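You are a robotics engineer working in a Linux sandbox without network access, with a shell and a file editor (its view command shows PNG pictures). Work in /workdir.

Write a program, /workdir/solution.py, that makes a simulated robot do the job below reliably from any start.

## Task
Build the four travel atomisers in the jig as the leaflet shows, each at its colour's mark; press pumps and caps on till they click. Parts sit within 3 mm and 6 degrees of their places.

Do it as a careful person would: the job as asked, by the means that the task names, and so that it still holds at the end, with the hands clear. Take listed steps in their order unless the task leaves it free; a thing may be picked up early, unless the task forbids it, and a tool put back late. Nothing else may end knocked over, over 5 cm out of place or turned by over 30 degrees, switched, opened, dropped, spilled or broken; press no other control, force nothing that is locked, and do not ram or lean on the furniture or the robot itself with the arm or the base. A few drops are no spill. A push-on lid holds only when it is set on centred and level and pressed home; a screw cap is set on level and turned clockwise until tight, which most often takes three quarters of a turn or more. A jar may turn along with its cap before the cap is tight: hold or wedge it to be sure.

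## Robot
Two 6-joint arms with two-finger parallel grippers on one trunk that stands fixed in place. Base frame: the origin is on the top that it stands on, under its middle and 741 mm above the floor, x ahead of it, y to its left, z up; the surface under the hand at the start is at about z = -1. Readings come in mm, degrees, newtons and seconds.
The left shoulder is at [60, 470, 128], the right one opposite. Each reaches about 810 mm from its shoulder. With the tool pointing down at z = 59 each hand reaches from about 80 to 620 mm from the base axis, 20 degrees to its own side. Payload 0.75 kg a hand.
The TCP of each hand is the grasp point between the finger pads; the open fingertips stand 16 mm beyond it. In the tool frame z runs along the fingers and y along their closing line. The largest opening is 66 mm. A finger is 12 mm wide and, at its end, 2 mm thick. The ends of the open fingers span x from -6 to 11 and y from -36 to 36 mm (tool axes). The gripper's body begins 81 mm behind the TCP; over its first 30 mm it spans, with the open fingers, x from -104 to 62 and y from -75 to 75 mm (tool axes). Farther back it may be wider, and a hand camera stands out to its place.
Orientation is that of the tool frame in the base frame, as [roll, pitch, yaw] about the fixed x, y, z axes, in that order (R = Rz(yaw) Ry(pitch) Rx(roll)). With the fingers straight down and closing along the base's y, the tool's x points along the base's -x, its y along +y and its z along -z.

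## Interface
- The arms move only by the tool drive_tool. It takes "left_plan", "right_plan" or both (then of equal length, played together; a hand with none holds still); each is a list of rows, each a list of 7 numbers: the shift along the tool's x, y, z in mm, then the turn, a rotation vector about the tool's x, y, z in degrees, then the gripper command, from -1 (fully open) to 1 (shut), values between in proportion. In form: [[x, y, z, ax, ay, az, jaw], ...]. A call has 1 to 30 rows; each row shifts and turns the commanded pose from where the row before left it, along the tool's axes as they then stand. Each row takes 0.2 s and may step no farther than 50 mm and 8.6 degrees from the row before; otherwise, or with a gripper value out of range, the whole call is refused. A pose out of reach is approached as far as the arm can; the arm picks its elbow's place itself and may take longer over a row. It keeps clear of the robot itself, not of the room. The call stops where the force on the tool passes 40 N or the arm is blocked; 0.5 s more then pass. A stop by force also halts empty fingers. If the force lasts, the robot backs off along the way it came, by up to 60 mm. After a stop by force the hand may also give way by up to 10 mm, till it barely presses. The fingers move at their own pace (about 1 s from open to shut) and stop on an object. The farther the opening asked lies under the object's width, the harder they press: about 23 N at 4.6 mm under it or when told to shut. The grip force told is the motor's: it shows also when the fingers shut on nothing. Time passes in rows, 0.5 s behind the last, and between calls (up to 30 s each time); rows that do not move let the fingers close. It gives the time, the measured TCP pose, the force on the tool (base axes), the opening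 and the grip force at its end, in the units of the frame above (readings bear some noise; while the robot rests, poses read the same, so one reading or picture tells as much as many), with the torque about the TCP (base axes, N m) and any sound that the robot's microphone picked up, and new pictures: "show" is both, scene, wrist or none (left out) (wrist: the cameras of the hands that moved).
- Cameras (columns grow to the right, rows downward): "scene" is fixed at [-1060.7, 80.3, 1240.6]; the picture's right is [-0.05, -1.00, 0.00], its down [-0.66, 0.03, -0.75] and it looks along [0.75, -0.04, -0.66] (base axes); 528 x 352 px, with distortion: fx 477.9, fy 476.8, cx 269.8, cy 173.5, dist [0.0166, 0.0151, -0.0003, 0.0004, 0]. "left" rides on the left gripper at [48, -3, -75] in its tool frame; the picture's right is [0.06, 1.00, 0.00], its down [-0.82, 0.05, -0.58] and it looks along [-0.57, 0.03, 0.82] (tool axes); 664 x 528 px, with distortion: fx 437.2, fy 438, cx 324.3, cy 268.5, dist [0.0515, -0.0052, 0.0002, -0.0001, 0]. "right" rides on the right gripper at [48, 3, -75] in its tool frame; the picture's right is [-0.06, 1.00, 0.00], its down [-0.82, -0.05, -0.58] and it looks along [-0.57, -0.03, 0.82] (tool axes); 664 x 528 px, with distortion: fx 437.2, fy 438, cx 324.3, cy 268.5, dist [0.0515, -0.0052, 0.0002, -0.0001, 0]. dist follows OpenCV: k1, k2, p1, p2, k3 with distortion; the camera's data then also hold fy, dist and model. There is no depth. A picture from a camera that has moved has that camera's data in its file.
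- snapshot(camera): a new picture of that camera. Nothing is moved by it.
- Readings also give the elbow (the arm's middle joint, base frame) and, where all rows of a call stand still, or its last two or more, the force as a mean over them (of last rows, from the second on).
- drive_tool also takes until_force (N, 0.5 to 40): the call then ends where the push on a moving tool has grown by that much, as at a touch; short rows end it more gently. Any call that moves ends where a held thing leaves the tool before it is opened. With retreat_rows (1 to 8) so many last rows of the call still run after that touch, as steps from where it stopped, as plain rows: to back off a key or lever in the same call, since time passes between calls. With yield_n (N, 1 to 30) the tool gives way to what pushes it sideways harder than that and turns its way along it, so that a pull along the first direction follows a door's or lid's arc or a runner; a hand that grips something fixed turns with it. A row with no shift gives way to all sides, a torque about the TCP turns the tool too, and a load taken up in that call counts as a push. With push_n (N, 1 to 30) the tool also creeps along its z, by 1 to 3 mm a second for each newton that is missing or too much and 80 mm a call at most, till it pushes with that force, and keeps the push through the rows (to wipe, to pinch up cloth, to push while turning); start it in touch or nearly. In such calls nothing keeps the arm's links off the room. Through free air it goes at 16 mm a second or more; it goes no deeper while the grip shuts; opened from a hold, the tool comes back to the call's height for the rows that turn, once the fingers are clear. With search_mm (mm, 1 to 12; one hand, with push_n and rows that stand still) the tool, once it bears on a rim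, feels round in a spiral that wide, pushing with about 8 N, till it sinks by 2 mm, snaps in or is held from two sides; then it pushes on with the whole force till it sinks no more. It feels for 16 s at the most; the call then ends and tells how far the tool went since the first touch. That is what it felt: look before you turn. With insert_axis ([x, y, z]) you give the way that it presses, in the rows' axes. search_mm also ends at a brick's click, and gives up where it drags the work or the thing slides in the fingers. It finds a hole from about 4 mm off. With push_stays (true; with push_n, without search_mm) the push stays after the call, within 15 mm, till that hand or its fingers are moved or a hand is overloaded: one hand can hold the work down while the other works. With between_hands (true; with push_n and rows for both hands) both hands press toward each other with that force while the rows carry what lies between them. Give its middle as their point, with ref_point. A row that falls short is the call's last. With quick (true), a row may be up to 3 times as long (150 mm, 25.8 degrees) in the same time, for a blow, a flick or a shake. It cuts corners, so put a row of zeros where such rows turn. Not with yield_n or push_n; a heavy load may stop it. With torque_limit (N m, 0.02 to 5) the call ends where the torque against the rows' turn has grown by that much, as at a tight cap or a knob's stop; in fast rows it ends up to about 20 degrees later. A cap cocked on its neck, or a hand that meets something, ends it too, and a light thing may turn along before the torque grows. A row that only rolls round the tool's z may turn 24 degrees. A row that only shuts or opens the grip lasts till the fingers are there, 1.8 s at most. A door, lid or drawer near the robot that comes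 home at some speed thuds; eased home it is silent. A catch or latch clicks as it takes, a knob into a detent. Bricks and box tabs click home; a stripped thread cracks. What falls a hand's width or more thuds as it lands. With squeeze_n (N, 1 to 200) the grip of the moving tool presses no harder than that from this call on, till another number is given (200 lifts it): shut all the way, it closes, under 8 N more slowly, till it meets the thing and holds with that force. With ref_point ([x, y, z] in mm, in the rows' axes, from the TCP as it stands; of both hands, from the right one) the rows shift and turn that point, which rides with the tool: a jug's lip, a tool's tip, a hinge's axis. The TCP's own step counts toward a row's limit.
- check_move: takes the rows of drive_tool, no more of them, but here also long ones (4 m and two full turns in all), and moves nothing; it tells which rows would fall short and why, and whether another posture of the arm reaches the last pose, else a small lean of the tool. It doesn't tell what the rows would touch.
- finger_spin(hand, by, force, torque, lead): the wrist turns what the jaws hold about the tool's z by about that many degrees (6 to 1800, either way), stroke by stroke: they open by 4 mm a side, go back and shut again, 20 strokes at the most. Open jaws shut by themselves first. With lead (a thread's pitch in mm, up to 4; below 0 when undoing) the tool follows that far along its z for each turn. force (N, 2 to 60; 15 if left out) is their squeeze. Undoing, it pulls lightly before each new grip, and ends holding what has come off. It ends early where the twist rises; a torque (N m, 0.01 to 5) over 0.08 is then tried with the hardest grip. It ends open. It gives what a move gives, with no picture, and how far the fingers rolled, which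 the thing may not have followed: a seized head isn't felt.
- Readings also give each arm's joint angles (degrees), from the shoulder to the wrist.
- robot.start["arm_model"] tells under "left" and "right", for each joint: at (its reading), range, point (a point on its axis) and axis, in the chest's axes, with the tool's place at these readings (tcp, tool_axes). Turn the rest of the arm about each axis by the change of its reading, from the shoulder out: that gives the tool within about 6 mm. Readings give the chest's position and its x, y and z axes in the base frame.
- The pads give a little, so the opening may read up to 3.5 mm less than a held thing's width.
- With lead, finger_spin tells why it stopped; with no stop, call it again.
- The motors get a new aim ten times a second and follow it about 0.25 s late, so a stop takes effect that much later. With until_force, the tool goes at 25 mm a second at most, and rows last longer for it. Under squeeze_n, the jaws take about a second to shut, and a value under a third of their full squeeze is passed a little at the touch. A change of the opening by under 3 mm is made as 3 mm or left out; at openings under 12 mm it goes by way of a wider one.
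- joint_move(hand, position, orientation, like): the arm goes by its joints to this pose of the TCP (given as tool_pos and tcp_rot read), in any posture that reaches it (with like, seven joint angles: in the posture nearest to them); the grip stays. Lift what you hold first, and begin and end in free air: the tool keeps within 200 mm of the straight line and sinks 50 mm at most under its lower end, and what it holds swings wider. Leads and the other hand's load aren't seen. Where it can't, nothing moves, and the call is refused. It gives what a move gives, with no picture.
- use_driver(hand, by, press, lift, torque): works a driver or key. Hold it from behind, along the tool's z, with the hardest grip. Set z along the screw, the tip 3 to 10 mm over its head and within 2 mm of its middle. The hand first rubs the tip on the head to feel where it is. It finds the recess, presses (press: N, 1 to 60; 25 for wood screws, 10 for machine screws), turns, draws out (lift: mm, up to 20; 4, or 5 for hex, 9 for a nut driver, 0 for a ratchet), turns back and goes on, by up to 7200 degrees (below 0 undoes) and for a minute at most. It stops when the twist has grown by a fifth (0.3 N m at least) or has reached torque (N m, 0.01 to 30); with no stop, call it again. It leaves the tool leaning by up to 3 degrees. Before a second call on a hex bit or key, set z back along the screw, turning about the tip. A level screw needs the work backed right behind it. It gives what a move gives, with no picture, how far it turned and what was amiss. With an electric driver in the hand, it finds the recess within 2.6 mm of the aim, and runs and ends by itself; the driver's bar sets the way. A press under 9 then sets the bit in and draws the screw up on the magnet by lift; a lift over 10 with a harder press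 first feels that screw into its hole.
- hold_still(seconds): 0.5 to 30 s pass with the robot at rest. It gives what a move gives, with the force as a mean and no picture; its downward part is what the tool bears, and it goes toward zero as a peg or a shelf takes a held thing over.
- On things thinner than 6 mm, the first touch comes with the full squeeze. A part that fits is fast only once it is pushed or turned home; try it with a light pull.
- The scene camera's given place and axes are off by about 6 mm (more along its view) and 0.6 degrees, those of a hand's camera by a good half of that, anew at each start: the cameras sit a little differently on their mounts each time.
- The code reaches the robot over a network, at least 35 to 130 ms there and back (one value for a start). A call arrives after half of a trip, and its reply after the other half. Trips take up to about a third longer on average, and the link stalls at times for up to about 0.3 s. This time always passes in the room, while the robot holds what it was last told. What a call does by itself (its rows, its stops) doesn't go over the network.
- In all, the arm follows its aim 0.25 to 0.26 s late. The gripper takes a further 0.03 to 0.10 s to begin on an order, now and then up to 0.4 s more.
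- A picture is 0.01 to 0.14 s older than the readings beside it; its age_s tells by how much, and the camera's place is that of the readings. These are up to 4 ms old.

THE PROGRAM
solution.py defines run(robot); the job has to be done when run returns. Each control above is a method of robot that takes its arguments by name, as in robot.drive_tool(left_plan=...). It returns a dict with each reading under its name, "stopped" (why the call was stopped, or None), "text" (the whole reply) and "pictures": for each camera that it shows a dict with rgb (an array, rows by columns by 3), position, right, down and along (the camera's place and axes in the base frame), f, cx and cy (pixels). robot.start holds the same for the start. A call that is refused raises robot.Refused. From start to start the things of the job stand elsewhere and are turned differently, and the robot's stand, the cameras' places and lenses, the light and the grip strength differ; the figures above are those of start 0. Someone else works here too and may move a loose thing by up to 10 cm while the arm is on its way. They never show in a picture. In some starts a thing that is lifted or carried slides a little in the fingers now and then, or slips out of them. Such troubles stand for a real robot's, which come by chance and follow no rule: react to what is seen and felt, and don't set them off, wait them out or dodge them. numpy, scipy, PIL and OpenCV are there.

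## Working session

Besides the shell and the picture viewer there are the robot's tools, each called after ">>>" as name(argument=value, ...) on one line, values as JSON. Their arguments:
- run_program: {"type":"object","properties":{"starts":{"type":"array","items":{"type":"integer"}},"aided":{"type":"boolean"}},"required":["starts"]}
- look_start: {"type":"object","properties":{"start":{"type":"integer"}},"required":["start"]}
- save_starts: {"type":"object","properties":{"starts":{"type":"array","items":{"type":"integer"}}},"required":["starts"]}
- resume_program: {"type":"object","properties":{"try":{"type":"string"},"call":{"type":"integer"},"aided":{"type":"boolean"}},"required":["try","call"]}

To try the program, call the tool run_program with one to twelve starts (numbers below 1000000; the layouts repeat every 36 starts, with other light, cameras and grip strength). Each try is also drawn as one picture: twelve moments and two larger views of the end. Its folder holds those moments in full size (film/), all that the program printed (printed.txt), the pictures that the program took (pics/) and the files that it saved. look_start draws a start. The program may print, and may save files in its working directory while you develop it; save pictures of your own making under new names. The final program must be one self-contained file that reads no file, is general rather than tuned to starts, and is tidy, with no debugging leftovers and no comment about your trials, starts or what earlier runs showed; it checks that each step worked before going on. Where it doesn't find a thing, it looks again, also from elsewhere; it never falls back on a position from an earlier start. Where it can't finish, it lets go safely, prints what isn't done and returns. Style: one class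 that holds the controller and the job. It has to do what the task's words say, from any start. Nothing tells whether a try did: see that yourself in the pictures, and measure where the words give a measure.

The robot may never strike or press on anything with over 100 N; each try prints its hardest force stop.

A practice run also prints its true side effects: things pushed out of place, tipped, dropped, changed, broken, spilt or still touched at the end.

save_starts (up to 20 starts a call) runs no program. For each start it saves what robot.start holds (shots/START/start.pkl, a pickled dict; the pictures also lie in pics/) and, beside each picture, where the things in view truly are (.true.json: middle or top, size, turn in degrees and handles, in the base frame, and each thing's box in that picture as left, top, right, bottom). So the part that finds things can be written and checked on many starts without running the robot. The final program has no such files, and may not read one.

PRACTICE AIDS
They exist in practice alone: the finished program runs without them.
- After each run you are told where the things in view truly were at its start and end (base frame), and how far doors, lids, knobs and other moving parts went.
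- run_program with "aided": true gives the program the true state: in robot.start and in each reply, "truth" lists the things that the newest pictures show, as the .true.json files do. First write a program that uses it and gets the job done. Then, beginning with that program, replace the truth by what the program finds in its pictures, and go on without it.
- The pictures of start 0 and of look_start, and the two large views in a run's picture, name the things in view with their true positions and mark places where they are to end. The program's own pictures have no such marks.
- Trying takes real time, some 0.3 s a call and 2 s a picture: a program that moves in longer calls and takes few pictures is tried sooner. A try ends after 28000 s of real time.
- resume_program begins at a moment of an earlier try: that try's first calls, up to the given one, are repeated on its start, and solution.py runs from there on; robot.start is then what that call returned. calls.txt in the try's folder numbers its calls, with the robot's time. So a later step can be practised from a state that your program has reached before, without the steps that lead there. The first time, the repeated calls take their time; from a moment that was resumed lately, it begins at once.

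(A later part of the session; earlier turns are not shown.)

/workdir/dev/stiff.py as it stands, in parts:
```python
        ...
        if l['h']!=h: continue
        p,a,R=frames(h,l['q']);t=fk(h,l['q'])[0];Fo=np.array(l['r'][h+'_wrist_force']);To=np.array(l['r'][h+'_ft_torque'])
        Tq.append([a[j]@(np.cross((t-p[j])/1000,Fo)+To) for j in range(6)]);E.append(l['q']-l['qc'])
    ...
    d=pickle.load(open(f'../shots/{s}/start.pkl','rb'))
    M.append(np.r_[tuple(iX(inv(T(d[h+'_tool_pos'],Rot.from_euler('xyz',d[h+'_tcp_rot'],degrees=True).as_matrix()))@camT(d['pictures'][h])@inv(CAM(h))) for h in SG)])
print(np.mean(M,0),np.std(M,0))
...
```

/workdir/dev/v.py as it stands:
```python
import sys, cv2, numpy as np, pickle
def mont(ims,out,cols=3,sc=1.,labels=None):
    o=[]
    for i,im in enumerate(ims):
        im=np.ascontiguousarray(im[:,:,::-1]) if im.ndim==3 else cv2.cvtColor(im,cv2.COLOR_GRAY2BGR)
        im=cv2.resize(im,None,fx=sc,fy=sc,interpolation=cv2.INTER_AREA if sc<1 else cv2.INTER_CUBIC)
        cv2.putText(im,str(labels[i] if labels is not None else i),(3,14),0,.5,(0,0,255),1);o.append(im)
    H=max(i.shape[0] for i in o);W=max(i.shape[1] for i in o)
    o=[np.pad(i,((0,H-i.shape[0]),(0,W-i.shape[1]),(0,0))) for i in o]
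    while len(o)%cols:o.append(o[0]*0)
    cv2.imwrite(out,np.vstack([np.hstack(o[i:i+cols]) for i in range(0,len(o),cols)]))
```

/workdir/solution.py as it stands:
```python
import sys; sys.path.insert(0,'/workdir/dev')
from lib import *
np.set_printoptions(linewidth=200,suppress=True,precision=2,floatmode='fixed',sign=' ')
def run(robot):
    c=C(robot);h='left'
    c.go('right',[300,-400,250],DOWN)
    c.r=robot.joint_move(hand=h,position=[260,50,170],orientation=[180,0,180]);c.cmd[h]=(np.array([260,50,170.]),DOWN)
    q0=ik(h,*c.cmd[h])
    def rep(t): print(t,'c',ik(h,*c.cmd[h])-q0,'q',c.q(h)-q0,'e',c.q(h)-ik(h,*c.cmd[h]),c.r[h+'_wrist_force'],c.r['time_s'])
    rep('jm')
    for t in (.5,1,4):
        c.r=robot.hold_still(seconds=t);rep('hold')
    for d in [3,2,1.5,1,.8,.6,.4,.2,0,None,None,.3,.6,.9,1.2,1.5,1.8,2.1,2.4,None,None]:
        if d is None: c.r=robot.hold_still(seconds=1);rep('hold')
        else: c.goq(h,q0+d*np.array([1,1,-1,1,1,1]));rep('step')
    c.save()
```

View /workdir/dev/a.png

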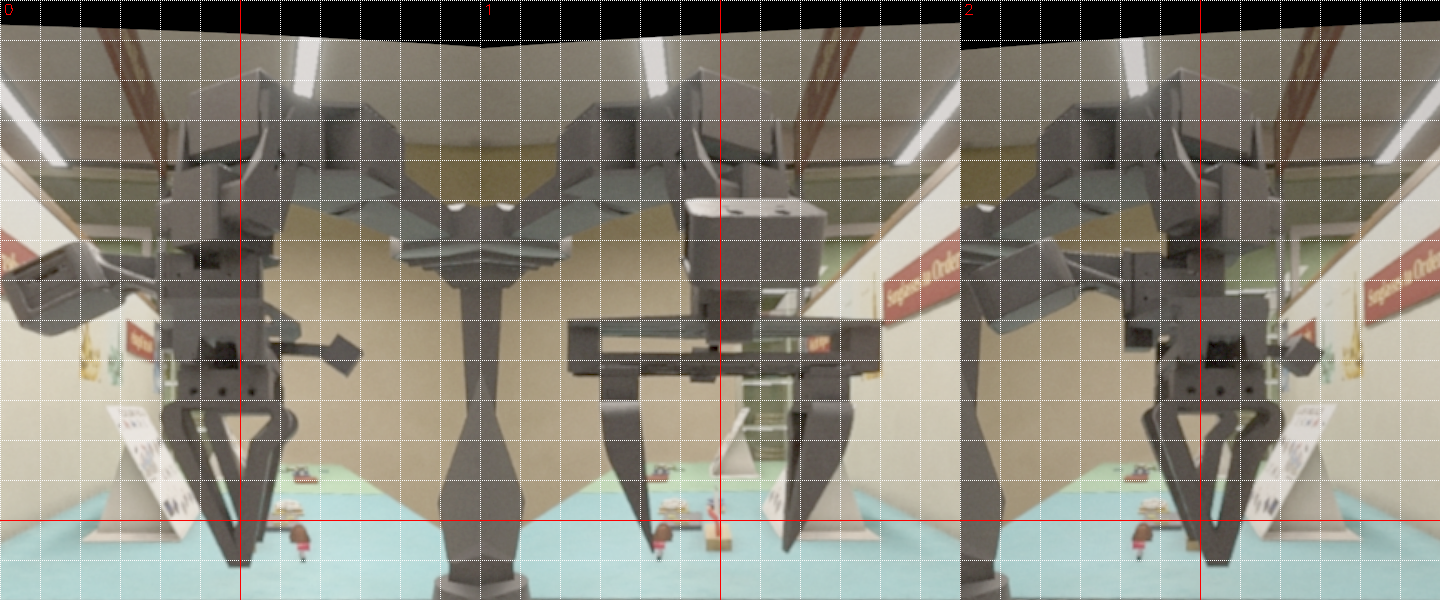

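```bash
cd /workdir
cat > dev/job.py <<'E'
"""Builds four travel atomisers in their jig: shells, vials, pumps, caps.

Lengths are in mm, angles in degrees, poses are 4x4 matrices in the base frame.
"""
from types import SimpleNamespace as Record

import cv2
import numpy as np
from numpy.linalg import inv, norm
from scipy.spatial.transform import Rotation

# ------------------------------------------------------------------ geometry


def shift(x=0.0, y=0.0, z=0.0):
    pose = np.eye(4)
    pose[:3, 3] = x, y, z
    return pose


def turn(x=0.0, y=0.0, z=0.0):
    pose = np.eye(4)
    pose[:3, :3] = cv2.Rodrigues(np.radians([x, y, z], dtype=float))[0]
    return pose


def to_pose(vector):
    pose = turn(*vector[3:])
    pose[:3, 3] = vector[:3]
    return pose


def to_vector(pose):
    return np.concatenate([pose[:3, 3], np.degrees(cv2.Rodrigues(pose[:3, :3])[0].ravel())])


def apply(pose, points):
    return np.asarray(points, float) @ pose[:3, :3].T + pose[:3, 3]


def unit(vectors):
    return vectors / np.maximum(norm(vectors, axis=-1, keepdims=True), 1e-12)


def bearing(vector):
    return np.degrees(np.arctan2(vector[1], vector[0]))


def grid(*axes):
    return np.stack(np.meshgrid(*axes, indexing="ij"), -1).reshape(-1, len(axes)).astype(float)


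def blend(start, end, share):
    step = to_vector(inv(start) @ end)
    return start @ to_pose(step * share)


def box(pose, half):
    return Record(inverse=inv(pose), half=np.array(half, float), round=False)


def cylinder(pose, low, high, radius):
    return Record(inverse=inv(pose @ shift(z=(low + high) / 2)),
                  half=np.array([radius, radius, (high - low) / 2]), round=True)


def distance_to(solid, points):
    """Signed distance of points from a box or cylinder."""
    local = np.abs(apply(solid.inverse, points))
    if solid.round:
        local = np.stack([np.hypot(local[..., 0], local[..., 1]), local[..., 2]], -1)
    excess = local - solid.half[-local.shape[-1]:]
    return norm(np.maximum(excess, 0), axis=-1) + np.minimum(excess.max(-1), 0)


def hidden_by(solid, eye, points):
    """Which points the solid hides from the eye."""
    start = apply(solid.inverse, eye)
    ray = apply(solid.inverse, points) - start + 1e-9
    a, b = (-solid.half - start) / ray, (solid.half - start) / ray
    enter, leave = np.minimum(a, b).max(-1), np.maximum(a, b).min(-1)
    if solid.round:
        square = (ray[..., :2] ** 2).sum(-1)
        nearest = -(ray[..., :2] @ start[:2]) / square
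        spread = nearest ** 2 - (start[:2] @ start[:2] - solid.half[0] ** 2) / square
        spread = np.sqrt(np.maximum(spread, 0))
        enter, leave = np.maximum(enter, nearest - spread), np.minimum(leave, nearest + spread)
    return np.maximum(enter, 0) < np.minimum(leave, 1)


# ----------------------------------------------------------------- the robot

SIDE = {"left": -1, "right": 1}
OTHER = {"left": "right", "right": "left"}
UPPER_ARM, FOREARM, HAND_LENGTH = (59.55, 300.0), 300.0, 199.7
JOINT_LOW = np.array([-150, -100, 24, -110, 18, -171])
JOINT_HIGH = np.array([150, 66, 172, 110, 122, 171])
FRICTION = np.array([0.17, 1.05, 0.5, 0.28, 0.33, 0.2])
PAD_X, FINGERTIP, FULL_OPENING = 2.5, 16.0, 66.0
DOWN = turn(y=180)


def shoulder(hand):
    return np.array([60.0, -470.0 * SIDE[hand], 128.0])


def arm_frames(hand, joints):
    """The poses of the elbow and of the tool."""
    side = SIDE[hand]
    elbow = (shift(*shoulder(hand)) @ turn(z=side * joints[0]) @ turn(y=joints[1])
             @ shift(UPPER_ARM[0], 0, UPPER_ARM[1]) @ turn(y=joints[2]))
    tool = (elbow @ shift(z=FOREARM) @ turn(z=side * joints[3]) @ turn(y=joints[4])
            @ turn(z=side * joints[5]) @ shift(z=HAND_LENGTH))
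    return elbow, tool


def forward(hand, joints):
    return arm_frames(hand, joints)[1]


def inverse(hand, tool):
    """Elbow-up joint angles for a tool pose; a stretched arm where it is out of reach."""
    side = SIDE[hand]
    wrist = apply(tool, [0, 0, -HAND_LENGTH]) - shoulder(hand)
    upper, span, crank = norm(UPPER_ARM), norm(wrist), bearing(UPPER_ARM[::-1])
    bend, rise = np.degrees(np.arccos(np.clip([
        (span ** 2 - upper ** 2 - FOREARM ** 2) / (2 * upper * FOREARM),
        (span ** 2 + upper ** 2 - FOREARM ** 2) / (2 * upper * span)], -1, 1)))
    lift = bearing([wrist[2], norm(wrist[:2])]) - rise - crank
    rest = (turn(z=bearing(wrist)) @ turn(y=lift + bend + crank)).T @ tool
    return np.array([side * bearing(wrist), lift, bend + crank, side * bearing(rest[:2, 2]),
                     np.degrees(np.arccos(np.clip(rest[2, 2], -1, 1))),
                     side * bearing([-rest[2, 0], rest[2, 1]])])


def gravity_load(joints):
    """Roughly the torque of the arm's own weight on each joint, N m."""
    lift, fore, roll, pitch = np.radians([joints[1], joints[1] + joints[2], joints[3], joints[4]])
    hand = 0.7 * (np.sin(fore) * np.cos(pitch) + np.cos(fore) * np.sin(pitch) * np.cos(roll))
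    elbow = 3.55 * np.sin(fore) + hand
    return np.array([0, 6.3 * np.sin(lift + 0.2) + elbow, elbow,
                     -0.7 * np.sin(fore) * np.sin(pitch) * np.sin(roll),
                     0.7 * (np.cos(fore) * np.sin(pitch) + np.sin(fore) * np.cos(pitch) * np.cos(roll)), 0])


def camera_mount(hand):
    return shift(48.2, 2.6 * SIDE[hand], -74.9) @ turn(z=3.4 * SIDE[hand]) @ turn(y=-35.1) @ turn(z=90)


# ------------------------------------------------------------------ the work

COLOURS = ("pink", "gold", "teal", "purple")
HUES = {"pink": 340, "gold": 42, "teal": 177, "purple": 272}
HOLE_Y = np.array([81.0, 27.0, -27.0, -81.0])
HOLE_RADIUS, HOLE_DEPTH = 13.8, 14.0
MARK_X, MARK_Z, MARK_HALF = -21.0, 1.1, (4.0, 15.0)
JIG_X, JIG_HALF = -2.0, (26.0, 112.0, 10.0)


def rectangle(x, y, z, half, spacing):
    """Points round a level rectangle and their outward normals."""
    points, normals = [], []
    for axis in (0, 1):
        count = max(3, int(2 * half[1 - axis] / spacing))
        along = np.linspace(-1, 1, count) * (half[1 - axis] - 1.5)
        for sign in (-1, 1):
            normal = sign * np.eye(3)[axis]
            points.append([x, y, z] + normal * half[axis] + np.outer(along, np.eye(3)[1 - axis]))
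            normals.append(np.tile(normal, (count, 1)))
    return np.vstack(points), np.vstack(normals)


def ring(count):
    angle = np.arange(count) * 2 * np.pi / count
    return np.stack([np.cos(angle), np.sin(angle), 0 * angle], -1)


def jig_edges(eye):
    """The jig's clean edges as seen from the eye: points and directions to their brighter side."""
    points, normals = [], []
    for y in HOLE_Y:
        mark, outward = rectangle(MARK_X, y, MARK_Z, MARK_HALF, 2.5)
        points.append(mark)
        normals.append(-outward)
    for edge, outward in [([0, y, 0] + HOLE_RADIUS * ring(36), ring(36)) for y in HOLE_Y] + [
            rectangle(JIG_X, 0, 0, JIG_HALF, 4)]:
        far_side = (unit(eye - edge) * outward).sum(1) < -0.08
        points.append(edge[far_side])
        normals.append(outward[far_side])
    return np.vstack(points), np.vstack(normals)


def sample(image, pixels):
    shape = pixels.shape[:-1]
    pixels = np.clip(pixels, -9, 9999).astype(np.float32).reshape(-1, shape[-1], 2)
    return cv2.remap(image, pixels, None, cv2.INTER_LINEAR).reshape(shape + image.shape[2:])


class AtomiserBuilder:
    """The controller of both arms and the job."""

    def __init__(self, robot):
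        self.robot = robot
        self.reading = robot.start
        self.sent = {hand: self.read_pose(hand) for hand in SIDE}
        self.jaw = {hand: -1.0 for hand in SIDE}
        self.errors = {hand: np.zeros(18) for hand in SIDE}
        self.sag = {hand: np.array([0, 0.19, 0.12, 0, 0, 0]) for hand in SIDE}
        self.white = {}
        self.jig = None
        self.jig_sightings = []
        self.table = -5.0

    # ---------------------------------------------------------- kinematics

    def read_pose(self, hand):
        pose = shift(*self.reading[hand + "_tool_pos"])
        pose[:3, :3] = Rotation.from_euler("xyz", self.reading[hand + "_tcp_rot"], degrees=True).as_matrix()
        return pose

    def joints(self, hand):
        return inverse(hand, self.read_pose(hand))

    def opening(self, hand):
        return self.reading[hand + "_grip_width"]

    def tool(self, hand, joints=None):
        """Where the tool truly is at these joint readings."""
        joints = self.joints(hand) if joints is None else joints
        errors = self.errors[hand]
        return forward(hand, joints + errors[:6] + errors[6:12] * gravity_load(joints))

    def joints_for(self, hand, tool):
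        """The joint readings at which the tool truly has this pose."""
        joints, errors = inverse(hand, tool), self.errors[hand]
        return joints - errors[:6] - errors[6:12] * gravity_load(joints - errors[:6])

    def mount(self, hand):
        return camera_mount(hand) @ to_pose(self.errors[hand][12:])

    def camera(self, view):
        return self.tool(view.hand, view.joints) @ self.mount(view.hand)

    # -------------------------------------------------------------- motion

    def drive(self, hand, poses, **options):
        """Sends commanded poses as rows; tells whether they ran without a stop."""
        for first in range(0, len(poses), 30):
            rows = []
            for pose in poses[first:first + 30]:
                rows.append([*to_vector(inv(self.sent[hand]) @ pose).tolist(), float(self.jaw[hand])])
                self.sent[hand] = pose
            self.reading = self.robot.drive_tool(**{hand + "_plan": rows}, **options)
            if self.reading["stopped"]:
                return False
        return True

    def drive_joints(self, hand, waypoints, step=35.0, rest=0):
        """Moves the command through joint angles, no more than step mm a row."""
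        poses, start = [], inverse(hand, self.sent[hand])
        for end in waypoints:
            count = 1
            while True:
                path = [forward(hand, joints) for joints in np.linspace(start, end, count + 1)]
                steps = np.array([to_vector(inv(a) @ b) for a, b in zip(path, path[1:])])
                excess = max(norm(steps[:, :3], axis=1).max() / step, norm(steps[:, 3:], axis=1).max() / 8.3)
                if excess <= 1:
                    break
                count = max(count + 1, int(count * excess))
            poses += path[1:]
            start = end
        return self.drive(hand, poses + poses[-1:] * rest)

    def synchronise(self, hand):
        """Makes the robot's commanded pose a known one, where the arm now rests."""
        pose = forward(hand, self.neutral(hand, self.joints(hand)))
        self.reading = self.robot.joint_move(
            hand=hand, position=pose[:3, 3].tolist(),
            orientation=Rotation.from_matrix(pose[:3, :3]).as_euler("xyz", degrees=True).tolist(),
            like=list(self.reading[hand + "_joint angles"]))
        self.sent[hand] = pose

    def neutral(self, hand, joints):
        """The command that just bears the arm's weight at these joint angles."""
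        return joints - self.sag[hand] * gravity_load(joints)

    def lead(self, hand, start, end, share=1.0):
        """The command that brings the joints from start to end against their friction."""
        return self.neutral(hand, end) + share * FRICTION * np.clip((end - start) / 0.06, -1, 1)

    def glide(self, hand, tool, step=10.0, rest=0):
        """Moves the tool along a straight line."""
        start = self.tool(hand)
        change = to_vector(inv(start) @ tool)
        count = int(max(norm(change[:3]) / step, norm(change[3:]) / 6)) + 1
        path = [self.joints_for(hand, blend(start, tool, share)) for share in np.linspace(0, 1, count + 1)]
        return self.drive_joints(hand, [self.lead(hand, a, b, 0.85) for a, b in zip(path, path[1:])], 45, rest)

    def set_jaws(self, hand, opening, **options):
        self.jaw[hand] = 1 - 2 * opening / FULL_OPENING
        self.drive(hand, [self.sent[hand]] * 3, **options)

    # -------------------------------------------------------------- seeing

    def look(self, hand):
        """Takes a picture with the hand at rest."""
        self.drive(hand, [self.sent[hand]] * 2, show="wrist")
        return self.make_view(hand, self.reading["pictures"][hand])

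    def make_view(self, hand, picture):
        view = Record(hand=hand, joints=self.joints(hand), opening=self.opening(hand),
                      focal=np.array([picture["f"], picture.get("fy", picture["f"])]),
                      centre=np.array([picture["cx"], picture["cy"]]),
                      distortion=np.array(picture.get("dist", np.zeros(5)), float))
        raw = np.asarray(picture["rgb"])
        view.free = self.finger_mask(view, raw.shape[:2])
        if hand not in self.white:
            pixels = raw[view.free > 0][::7].astype(float) + 1
            pixels = pixels[(pixels.max(1) < 250) & (pixels.min(1) > 50)]
            self.white[hand] = np.median(pixels / pixels.mean(1, keepdims=True), 0)
        view.rgb = cv2.transform(raw, np.diag(self.white[hand].min() / self.white[hand]))
        return view

    def finger_mask(self, view, shape):
        """255 where the fingers leave the picture free."""
        mask = np.full(shape, 255, np.uint8)
        calibrated = any(seen.view.hand == view.hand for seen in self.jig_sightings)
        margin = 1.2 if calibrated else 5.0
        blade = np.vstack([grid([-3 - margin, 8 + margin], [-margin, 2 + margin], [16.5 + margin]),
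                           grid([-25 - margin, 30 + margin], [3.5 - margin, 24 + margin], [-48])])
        root = grid([-27 - margin, 32.5 + margin], [3.5 - margin, 26], [-46 + margin, -60])
        for side in (-1, 1):
            for corners in (blade, root):
                corners = (corners + [0, view.opening / 2, 0]) * [1, side, 1]
                pixels = self.project(view, apply(inv(self.mount(view.hand)), corners))
                cv2.fillConvexPoly(mask, cv2.convexHull(np.clip(pixels, -9999, 9999).astype(np.int32)), 0)
        mask[:2] = mask[-2:] = mask[:, :2] = mask[:, -2:] = 0
        return mask

    @staticmethod
    def project(view, points):
        """Pixels of points given in the camera's frame."""
        flat = points[..., :2] / np.maximum(points[..., 2:], 1.0)
        square = np.minimum((flat ** 2).sum(-1, keepdims=True), 1.2)
        return flat * (1 + view.distortion[0] * square + view.distortion[1] * square ** 2) * view.focal + view.centre

    def on_plane(self, view, pixels, height):
        """Where the rays of these pixels meet a level plane."""
        bent = (np.asarray(pixels, float) - view.centre) / view.focal
        flat = bent
        for _ in range(3):
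            square = (flat ** 2).sum(-1, keepdims=True)
            flat = bent / (1 + view.distortion[0] * square + view.distortion[1] * square ** 2)
        camera = self.camera(view)
        rays = np.concatenate([flat, np.ones_like(square)], -1) @ camera[:3, :3].T
        return camera[:3, 3] + rays * (height - camera[2, 3]) / np.minimum(rays[..., 2:], -0.05)

    @staticmethod
    def colour_mask(view, colour, saturation=0.3):
        """1 where the picture has the colour, fading to 0."""
        rgb = cv2.GaussianBlur(view.rgb.astype(np.float32), (0, 0), 0.9)
        hue, strength, value = cv2.split(cv2.cvtColor(rgb, cv2.COLOR_RGB2HSV))
        off = np.abs((hue - HUES[colour] + 180) % 360 - 180)
        return (np.clip((32 - off) / 8, 0, 1) * np.clip((strength - saturation) / 0.1 + 0.5, 0, 1)
                * np.clip((strength * value - 6) / 6, 0, 1))

    def match_edges(self, view, image, seen_from, points, tangents, reach, signed):
        """Seeks the picture's edge across each model point: its pixel, normal and strength."""
        pixels = self.project(view, apply(seen_from, points))
        along = unit(self.project(view, apply(seen_from, points + 0.1 * tangents)) - pixels)
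        normals = np.stack([along[:, 1], -along[:, 0]], -1)
        offsets = np.arange(-reach - 1.5, reach + 1.6, 0.5)
        line = pixels[:, None] + offsets[:, None] * normals[:, None]
        profile = sample(image, line)
        slope = profile[:, 4:] - profile[:, :-4]
        slope = slope if signed else norm(slope, axis=-1)
        offsets = offsets[3:-3]
        before, peak, after = slope[:, :-2], slope[:, 1:-1], slope[:, 2:]
        merit = np.where((peak >= before) & (peak > after), peak, 0) / (1 + (offsets / reach) ** 2)
        best = np.arange(len(points)), merit.argmax(1)
        bend = np.minimum(before[best] - 2 * peak[best] + after[best], -1e-6)
        found = offsets[best[1]] + np.clip(0.25 * (before[best] - after[best]) / bend, -0.5, 0.5)
        strength = merit[best] * (sample(view.free, line).min(1) == 255)
        return pixels + found[:, None] * normals, normals, strength

    def edge_equations(self, view, seen_from, points, pixels, normals):
        """Misfit of model points across their edges, and its slope by the model's own shift and turn."""
        local = apply(seen_from, points)
        misfit = ((self.project(view, local) - pixels) * normals).sum(1)
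        pull = np.column_stack([normals, -(normals * local[:, :2]).sum(1) / local[:, 2]])
        pull = (pull * view.focal[0] / local[:, 2:]) @ seen_from[:3, :3]
        return misfit, np.hstack([pull, np.radians(np.cross(points, pull))])

    # ------------------------------------------------- jig and calibration

    def jig_contrast(self, view, pose, moves):
        """How well the picture shows the jig's edges for each shift of this pose."""
        seen_from = inv(self.camera(view)) @ pose
        points, normals = jig_edges(inv(seen_from)[:3, 3])
        weight = np.where(points[::2, 2] > 0, 1.0, 0.4)
        light = np.log(cv2.GaussianBlur(view.rgb.max(2).astype(np.float32), (0, 0), 1.2) + 10)
        bright, dark = (self.project(view, apply(seen_from, (points + side * normals)[::2] + moves[:, None]))
                        for side in (1.8, -1.8))
        free = np.minimum(sample(view.free, bright), sample(view.free, dark)) == 255
        return (np.clip(sample(light, bright) - sample(light, dark), -0.3, 0.3) * free) @ weight / (0.3 * weight.sum())

    def spot_jig(self, view):
        """The best guess at the jig in this picture, starting from any of its marks: (score, pose)."""
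        best = 0.0, None
        moves = grid([-2, 0, 2], [-2, 0, 2], [0])
        for colour in COLOURS:
            mask = (self.colour_mask(view, colour, 0.18) > 0.5) & (view.free > 0)
            for outline in cv2.findContours(mask.astype(np.uint8), cv2.RETR_EXTERNAL, cv2.CHAIN_APPROX_SIMPLE)[0]:
                if cv2.contourArea(outline) < 60:
                    continue
                for height in self.table + np.array([8, 20, 32]):
                    flat = self.on_plane(view, outline[:, 0], height)[:, :2].astype(np.float32)
                    middle, size, angle = cv2.minAreaRect(flat)
                    if not (24 < max(size) < 38 and 4 < min(size) < 13):
                        continue
                    angle += 90 * (size[0] > size[1])
                    for yaw, y in grid(angle + np.array([-2, 0, 2, 178, 180, 182]), HOLE_Y):
                        pose = shift(*middle, height) @ turn(z=yaw) @ shift(-MARK_X, -y)
                        scores = self.jig_contrast(view, pose, moves)
                        if scores.max() > best[0]:
                            best = scores.max(), pose @ shift(*moves[scores.argmax()])
        return best

    def sight_jig(self, view, doubt, screens=()):
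        """Measures the jig's pose in a picture, up to doubt mm from where it is expected, and keeps it."""
        pose = self.jig
        if doubt > 3:
            span = np.arange(-doubt, doubt + 1, 2.0)
            moves = grid(span, span, np.linspace(-0.5, 0.5, 5) * doubt)
            pose = pose @ shift(*moves[self.jig_contrast(view, pose, moves).argmax()])
        start = inv(self.camera(view)) @ pose
        points, normals = jig_edges(inv(start)[:3, 3])
        clear = sample(view.free, self.project(view, apply(start, points))) == 255
        for solid in screens:
            clear &= ~hidden_by(solid, self.camera(view)[:3, 3], apply(pose, points))
        if clear.sum() < 50:
            return False
        points, tangents = points[clear], np.cross(normals[clear], [0, 0, 1])
        light = cv2.GaussianBlur(view.rgb.max(2).astype(np.float32), (0, 0), 0.7)
        prior, change = np.diag(np.array([1, 1, 1, 4, 4, 4]) / doubt) ** 2, np.zeros(6)
        for reach in (8, 6, 4, 3, 2, 2) if doubt > 3 else (5, 3, 2, 2):
            pixels, across, strength = self.match_edges(
                view, light, start @ to_pose(change), points, tangents, reach, True)
            for _ in range(3):
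                misfit, slope = self.edge_equations(view, start @ to_pose(change), points, pixels, across)
                weight = (strength > 4) / (1 + (4 * misfit / reach) ** 2)
                information = slope.T * weight @ slope
                change -= np.linalg.solve(information + prior, slope.T @ (weight * misfit) + prior @ change)
        agreeing = (strength > 4) & (np.abs(misfit) < 1)
        if agreeing.sum() < 45 or agreeing.mean() < 0.55:
            return False
        spread = inv(information + 1e-3 * np.eye(6)) + np.diag([0.2, 0.2, 0.3, 0.1, 0.4, 0.06]) ** 2
        self.jig_sightings.append(Record(view=Record(hand=view.hand, joints=view.joints),
                                         seen=start @ to_pose(change), weight=np.linalg.cholesky(inv(spread)).T))
        return True

    def calibrate(self, rounds=3):
        """Fits the jig's place and the arms' joint offsets, give and camera mounts to all sightings."""
        usual = [0.6, 0.8, 0.8, 2, 2, 2, 0.01, 0.05, 0.1, 0.4, 0.4, 0.01, 2.5, 2.5, 3.5, 0.4, 0.4, 0.4]
        usual = np.array([1e3] * 4 + usual * 2)
        columns = {"left": np.arange(4, 22), "right": np.arange(22, 40)}

        def adopt(values):
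            self.jig = shift(*values[:3]) @ turn(z=values[3])
            self.table = values[2] - 2 * JIG_HALF[2]
            self.errors = {hand: values[columns[hand]] for hand in SIDE}

        def misfit(seen):
            return seen.weight @ to_vector(inv(self.camera(seen.view) @ seen.seen) @ self.jig)

        values = np.concatenate([self.jig[:3, 3], [bearing(self.jig[:, 0])], self.errors["left"], self.errors["right"]])
        for _ in range(rounds):
            information, pull = np.diag(usual ** -2.0), values / usual ** 2
            for seen in self.jig_sightings:
                adopt(values)
                now = misfit(seen)
                if rounds > 3 or not hasattr(seen, "slope"):
                    seen.slope = np.zeros((6, len(values)))
                    for column in [0, 1, 2, 3, *columns[seen.view.hand]]:
                        adopt(values + 0.05 * (np.arange(len(values)) == column))
                        seen.slope[:, column] = (misfit(seen) - now) / 0.05
                    seen.trust = 1.0
                else:
                    seen.trust = 1 / (1 + now @ now / 40)
                seen.misfit = now
                information += seen.trust * seen.slope.T @ seen.slope
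                pull += seen.trust * seen.slope.T @ now
            values = values - np.linalg.solve(information, pull)
        adopt(values)
E
cat > dev/off.py <<'E'
# offline helpers
import sys,pickle,time,glob,json
from job import *
from v import mont
np.set_printoptions(linewidth=200,suppress=True,precision=2,sign=' ')
def loadlog(path):
    L=pickle.load(open(path,'rb'));b=AtomiserBuilder(Record(start=L[0]['r']));V=[]
    for l in L:
        if l['r'].get('pictures'):
            b.reading=l['r'];V.append(b.make_view(l['h'],l['r']['pictures'][l['h']]))
    return b,V
def dots(im,px,c=(255,0,0),k=1):
    for p in px.reshape(-1,2):
        if abs(p).max()<5000: cv2.circle(im,(int(round((p[0]+.5)*k*16-8)),int(round((p[1]+.5)*k*16-8))),14,c,-1,cv2.LINE_AA,4)
    return im
def masked(v):
    im=v.rgb.copy();cv2.drawContours(im,cv2.findContours(v.free,cv2.RETR_LIST,cv2.CHAIN_APPROX_NONE)[0],-1,(0,255,0));return im
E
cd dev; python3 -c "
from off import *
for s in (1,2,3,4,5,7,8,9,10,11,16,20):
    b,V=loadlog(f'../runs/006_start{s}/log.pkl');t=time.time();R=[b.spot_jig(v) for v in V];r=max(R,key=lambda r:r[0]);print(s,np.array([r[0] for r in R]),to_vector(r[1])[[0,1,2,5]],round(time.time()-t,1))
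b,V=loadlog('../runs/005_start0/log.pkl');b.jig=b.spot_jig(V[5])[1]
for v in V[:12]+V[53:65]:
    t=time.time();ok=b.sight_jig(v,24);b.calibrate();print(int(ok),round(time.time()-t,2),end='; ')
print(to_vector(b.jig),b.errors,np.array([norm(s.misfit) for s in b.jig_sightings]))
for v in V: v.free=b.finger_mask(v,v.free.shape)
mont([masked(v) for v in V[48:53:2]+V[101:106:2]],'a.png',3,.7)
"
```

```text
1 [ 0.    0.    0.    0.    0.82  0.    0.55  0.    0.    0.    0.95  0.6   0.87  0.65] [300.75 -36.14  27.     4.85] 15.2
2 [ 0.03  0.    0.1   0.    0.94  0.34  0.12  0.48  0.    0.    0.9   0.05  0.13  0.24] [ 207.66   26.92   15.     12.67] 15.3
3 [ 0.    0.11  0.    0.    0.98  0.32  0.83  0.43  0.    0.01  0.95  0.26  0.98  0.47] [269.92  -2.64  15.    -9.62] 19.5
4 [ 0.02  0.2   0.    0.    0.97  0.    0.55  0.55  0.    0.    0.98  0.65  0.83  0.99] [311.49 -47.6   15.     0.67] 22.0
5 [ 0.    0.3   0.    0.    0.98  0.    0.64  0.    0.    0.    0.94  0.74  0.95  0.74] [270.9  -62.53   3.    -0.93] 20.4
7 [ 0.    0.07  0.    0.    0.98  0.47  0.8   0.93  0.    0.    0.83  0.27  0.83  0.51] [ 307.     28.75   27.      7.43] 20.8
8 [ 0.    0.12  0.    0.    0.99  0.    0.66  0.26  0.    0.    0.99  0.6   0.91  0.72] [272.95 -60.43   3.     1.99] 19.0
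9 [ 0.    0.09  0.    0.    0.97  0.29  0.44  0.41  0.    0.    0.88  0.34  0.11  0.44] [219.94  -4.81   3.   -14.9 ] 16.6
10 [ 0.02  0.    0.    0.22  0.68  0.78  0.19  0.76  0.    0.    0.98  0.02  0.    0.  ] [ 198.43  115.05   27.     14.96] 13.6
11 [ 0.1   0.    0.    0.31  0.93  0.92  0.99  0.94  0.    0.06  0.58  0.    0.43  0.33] [ 264.5   132.92   15.      4.83] 21.6
16 [ 0.    0.    0.03  0.    0.76  0.04  0.1   0.17  0.    0.02  0.86  0.55  0.14  0.78] [196.38 -53.41  27.     5.78] 15.8
20 [ 0.06  0.03  0.    0.09  0.95  0.61  1.    0.71  0.    0.02  0.95  0.    0.08  0.21] [ 251.71   67.     15.      2.47] 23.3
1 0.08; 1 0.08; 1 0.08; 1 0.08; 1 0.08; 1 0.08; 1 0.08; 1 0.08; 1 0.08; 1 0.09; 1 0.08; 1 0.08; 1 0.08; 1 0.08; 1 0.09; 1 0.08; 1 0.09; 1 0.1; 1 0.09; 1 0.09; 1 0.08; 1 0.08; 1 0.09; 1 0.09; [236.94  67.83  18.34   0.     0.    -3.27] {'left': array([-0.7 , -0.06,  0.16,  2.3 , -0.54,  1.08,  0.  ,  0.02,  0.02,  0.27,  0.17,  0.  , -0.03,  0.14, -0.65, -0.31, -0.18, -0.21]), 'right': array([-0.58,  0.25,  0.56, -0.35,  1.09, -1.14,  0.  ,  0.01,  0.01,  0.04, -0.02,  0.  ,  1.9 , -1.12,  1.39, -0.  ,  0.  , -0.1 ])} [ 0.88  1.87  1.11  1.57  0.7   1.19  1.24  1.76  2.42  1.63  1.02  2.05  2.    1.17  2.4   1.49  1.65  2.23  1.73  1.62  1.97  2.36  1.67  2.24]
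```

View /workdir/dev/a.png

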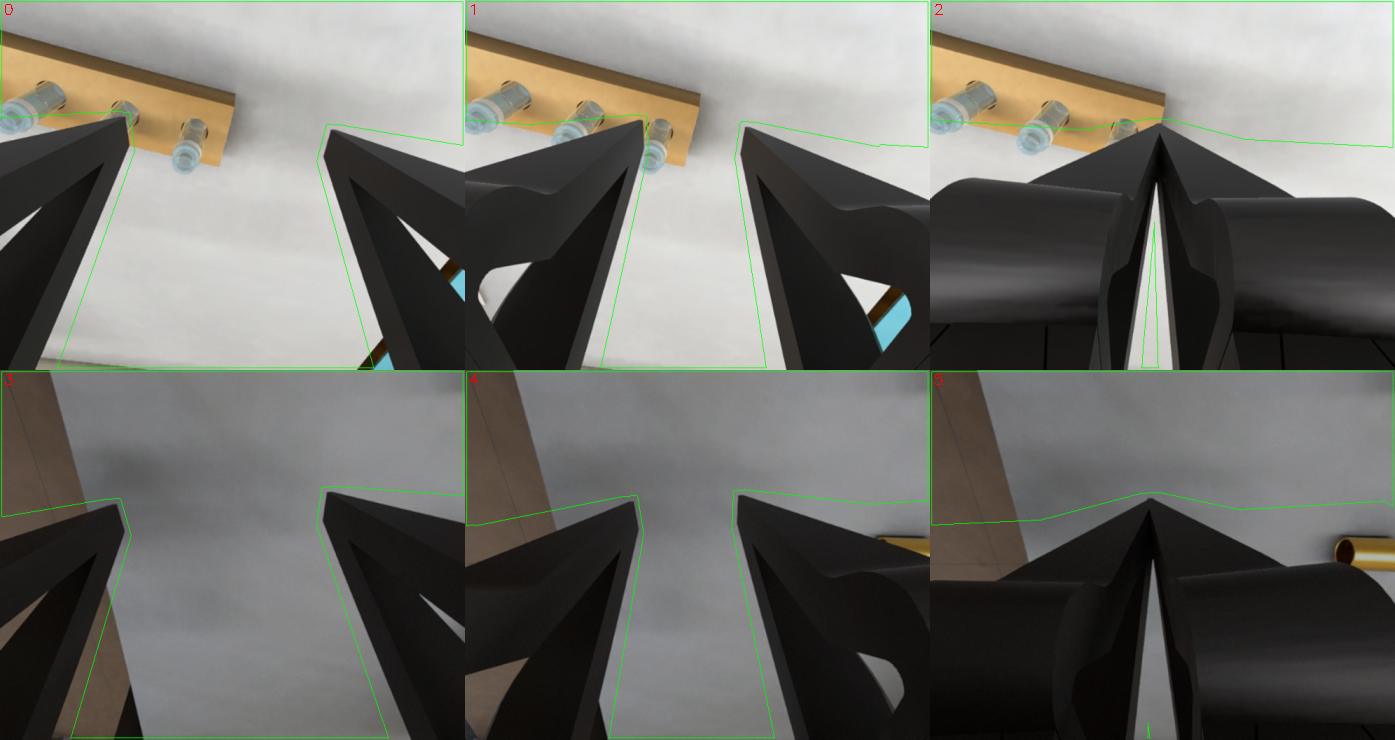

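```bash
cd /workdir; python3 - <<'E'
s=open('dev/job.py').read()
s=s.replace("grid([-25 - margin, 30 + margin], [3.5 - margin, 24 + margin], [-48])","grid([-22 - margin, 24 + margin], [4.5 - margin, 24 + margin], [-48])")
s=s.replace("grid([-27 - margin, 32.5 + margin], [3.5 - margin, 26], [-46 + margin, -60])","grid([-22 - margin, 25.5 + margin], [4.5 - margin, 26], [-48, -60])")
open('dev/job.py','w').write(s)
E
cat > dev/exp.py <<'E'
from job import *
import pickle,os,time
np.set_printoptions(linewidth=200,suppress=True,precision=2,sign=' ')
class Exp(AtomiserBuilder):
    def __init__(s,robot):
        super().__init__(robot);s.nv=0;os.makedirs('views',exist_ok=True);s.f=open('log.txt','w',buffering=1)
    def say(s,*a): print(*a,file=s.f)
    def look(s,h,tag=''):
        v=super().look(h);s.nv+=1
        d=dict(vars(v));d['rgb']=cv2.imencode('.png',v.rgb)[1];d['free']=cv2.imencode('.png',v.free)[1]
        d.update(tag=tag,truth=s.reading.get('truth'),errors=s.errors,jig=s.jig)
        pickle.dump(d,open(f'views/{s.nv:03d}.pkl','wb'));return v
    def true(s,name,near=None):
        c=[t for t in s.reading['truth'] if t['name']==name]
        if near is not None: c.sort(key=lambda t:norm(np.array(t['centre'][:2])-near[:2]))
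        return c[0] if c else dict(centre=None,tilt=None,yaw=None)
    def goto(s,h,tool):
        q=s.joints_for(h,tool);s.drive_joints(h,[s.lead(h,s.joints(h),q,.8)])
    def park(s,h,yaw=0): s.goto(h,shift(280,-380*SIDE[h],230)@turn(z=yaw)@DOWN)
    def setup(s):
        for h in SIDE: s.synchronise(h);s.park(h)
        rng=np.random.default_rng(1)
        for h in SIDE:
            s.goto(h,shift(260,-280*SIDE[h],280)@turn(z=90*SIDE[h])@turn(y=5)@DOWN)
            v=s.look(h)
            if s.jig is None: s.jig=s.spot_jig(v)[1]
            s.sight_jig(v,24);s.calibrate()
            for roll in np.linspace(-150,150,10):
                for _ in range(5000):
                    R=turn(z=rng.uniform(-180,180))@turn(y=rng.uniform(-30,30))@turn(x=rng.normal()*10)@DOWN
                    p=apply(s.jig,[0,rng.normal()*20,0])-apply(R@turn(y=-18),[0,0,rng.uniform(190,240)])-apply(R,[48,0,-75])
                    P=shift(*p)@R;q=s.joints_for(h,P);body=apply(P,grid([-115,62],[-75,75],[-81,-140]))
                    if abs(q[5]-roll)<15 and (q>JOINT_LOW).all() and (q<JOINT_HIGH).all() and p[2]>110 and body[:,0].min()>60 and body[:,0].max()<430:
                        s.goto(h,P);s.say('sight',s.sight_jig(s.look(h),16));s.calibrate();break
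            s.goto(h,shift(280,-200*SIDE[h],230)@DOWN);s.park(h)
        s.calibrate(5);s.say(s.errors,to_vector(s.jig),np.array([norm(x.misfit) for x in s.jig_sightings]))
    def settle(s,h,tool,point=(0,0,0),tol=.3,ztol=1.,n=14):
        goal=apply(tool,point);boost=np.full(6,.8)
        for it in range(n):
            q=s.joints(h);now=apply(s.tool(h),point);e=goal-now
            s.say('   settle',it,e,'lag',q-inverse(h,s.sent[h])-s.sag[h]*gravity_load(q))
            if norm(e[:2])<tol and abs(e[2])<ztol: return True
            J=np.stack([(apply(s.tool(h,q+.1*d),point)-now)/.1 for d in np.eye(6)],1)
            if norm(e[:2])>3: dq=s.joints_for(h,tool)-q
            else:
                dq=np.zeros(6)
                if abs(e[2])>ztol*.8: dq[[1,3,4]]=np.linalg.solve(J[:,[1,3,4]],e)
                else: dq[3:5]=np.linalg.solve(J[:2,3:5],e[:2])
                dq[np.abs(dq)*norm(J,axis=0)<tol*.6]=0
            s.drive_joints(h,[s.neutral(h,q+dq)+boost*FRICTION*np.sign(dq)],rest=1)
            got=s.joints(h)-q
            s.say('      dq',dq,'got',got)
            boost+=np.where(dq!=0,np.clip((dq-got)*np.sign(dq)/FRICTION*.7,-.3,.4)+.15*(abs(got)<.3*abs(dq)),0)
        return False
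    def side(s,h,at,tag):
        o=OTHER[h];d=unit((at-shoulder(o))*[1,1,0]);R=turn(z=bearing(d))@turn(y=-42)@DOWN
        cam=at-apply(R@turn(y=-30),[0,0,250]);P=shift(*(cam-apply(R,[48,0,-75])))@R
        s.goto(o,shift(z=60)@P);s.goto(o,P);s.look(o,tag)
    def dump(s,name):
        pickle.dump({k:v for k,v in vars(s).items() if k not in('robot','reading','f')},open(name+'.pkl','wb'));s.say('DUMP',name,s.reading['time_s'])
    def load(s,path): vars(s).update(pickle.load(open(path,'rb')))
    def rep(s,h,name,tag=''):
        t=s.true(name,s.tool(h)[:3,3]);r=s.reading
        s.say(tag,'tcp',s.tool(h)[:3,3],'open',r[h+'_grip_width'],r[h+'_grasp_force'],'F',r[h+'_wrist_force'],'true',t['centre'],t['tilt'],r['stopped'],[l for l in r['text'].split('\n') if not l.startswith(('left','right','chest','time'))])
E
cat > solution.py <<'E'
import sys; sys.path.insert(0,'/workdir/dev')
from exp import *
def run(robot):
    s=Exp(robot);s.setup();s.dump('cal')
    h='left'
    for name,i,tilt in(('pink shell',0,0),('purple shell',3,28)):
        c=np.array(s.true(name)['centre']);foot=c-[0,0,29]
        G=shift(z=46)@turn(y=-tilt)@DOWN@shift(-PAD_X)
        P=shift(*foot)@turn(z=bearing(c-shoulder(h)))@G
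        s.goto(h,shift(z=130)@P);s.glide(h,shift(z=45)@P);s.look(h,'pre');s.settle(h,shift(z=45)@P,tol=1,ztol=3)
        s.glide(h,P);s.settle(h,P,tol=.6);s.look(h,'at');s.rep(h,name,'at');s.set_jaws(h,0);s.look(h,'grip');s.rep(h,name,'grip')
        s.glide(h,shift(z=100)@P);s.look(h,'lift');s.rep(h,name,'lift')
        hole=apply(s.jig,[0,HOLE_Y[i],0]);Q=shift(*hole)@turn(z=bearing(hole-shoulder(h)))@G;pt=inv(G)[:3,3]
        s.goto(h,shift(z=80)@Q);s.glide(h,shift(z=20)@Q);s.look(h,'hover');s.side(h,hole+[0,0,40],'side')
        s.glide(h,shift(z=4)@Q);s.settle(h,shift(z=4)@Q,pt);s.look(h,'low');s.look('right','side');s.rep(h,name,'low');s.say('hole',hole)
        s.dump(name[:4])
        for z in(0,-4,-8,-12,-16,-20):
            s.glide(h,shift(z=z)@Q,rest=1);s.rep(h,name,f'z{z}');s.say(apply(s.tool(h),pt)-hole)
        s.look('right','side');s.set_jaws(h,45);s.glide(h,shift(z=100)@Q);s.look(h,'after');s.rep(h,name,'after');s.park('right')
    s.dump('end')
E
```

```text
(no output)
```

>>> run_program(starts=[0], aided=true)

```text
start 0: the program ran to its end; ended at 198 s after 133 calls; force stops 0; side effects: none; picture: runs/008_start0/film.png
truly, at the start (base frame, mm): pink shell middle [370.0, 182.0, 28.0], turned -75.0 degrees; glass vial middle [373.0, 422.0, 39.0], turned -97.0 degrees; gold shell middle [274.0, 24.0, 28.0], turned 26.0 degrees; glass vial middle [367.0, 374.0, 39.0], turned -97.0 degrees; teal shell middle [31.0, 163.0, 28.0], turned -152.0 degrees; glass vial middle [361.0, 326.0, 39.0], turned -97.0 degrees; purple shell middle [122.0, 101.0, 28.0], turned -63.0 degrees; glass vial middle [356.0, 279.0, 39.0], turned -97.0 degrees; spray pump middle [199.0, -144.0, 44.0], turned -59.0 degrees; pink cap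 middle [66.0, -256.0, 12.0], turned -15.0 degrees; spray pump middle [224.0, -186.0, 44.0], turned -59.0 degrees; gold cap middle [422.0, -279.0, 12.0], turned -151.0 degrees; spray pump middle [248.0, -227.0, 44.0], turned -59.0 degrees; teal cap middle [343.0, 24.0, 12.0], turned -49.0 degrees; spray pump middle [273.0, -268.0, 44.0], turned -59.0 degrees; purple cap middle [311.0, 86.0, 12.0], turned -4.0 degrees
truly, at the end (base frame, mm): pink shell middle [225.0, 169.0, 34.0], turned -144.0 degrees; glass vial middle [373.0, 422.0, 39.0], turned -97.0 degrees; gold shell middle [274.0, 24.0, 28.0], turned 26.0 degrees; glass vial middle [367.0, 374.0, 39.0], turned -97.0 degrees; teal shell middle [31.0, 163.0, 28.0], turned -152.0 degrees; glass vial middle [361.0, 326.0, 39.0], turned -97.0 degrees; glass vial middle [356.0, 279.0, 39.0], turned -97.0 degrees; spray pump middle [199.0, -144.0, 44.0], turned -59.0 degrees; pink cap middle [66.0, -256.0, 12.0], turned -15.0 degrees; spray pump middle [224.0, -186.0, 44.0], turned -59.0 degrees; gold cap middle [422.0, -279.0, 12.0], turned -151.0 degrees; spray pump middle [248.0, -227.0, 44.0], turned -59.0 degrees; teal cap middle [343.0, 24.0, 12.0], turned -49.0 degrees; spray pump middle [273.0, -268.0, 44.0], turned -59.0 degrees; purple cap middle [311.0, 86.0, 12.0], turned -4.0 degrees; pump holder middle [236.0, -206.0, 29.0], turned -59.0 degrees
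```

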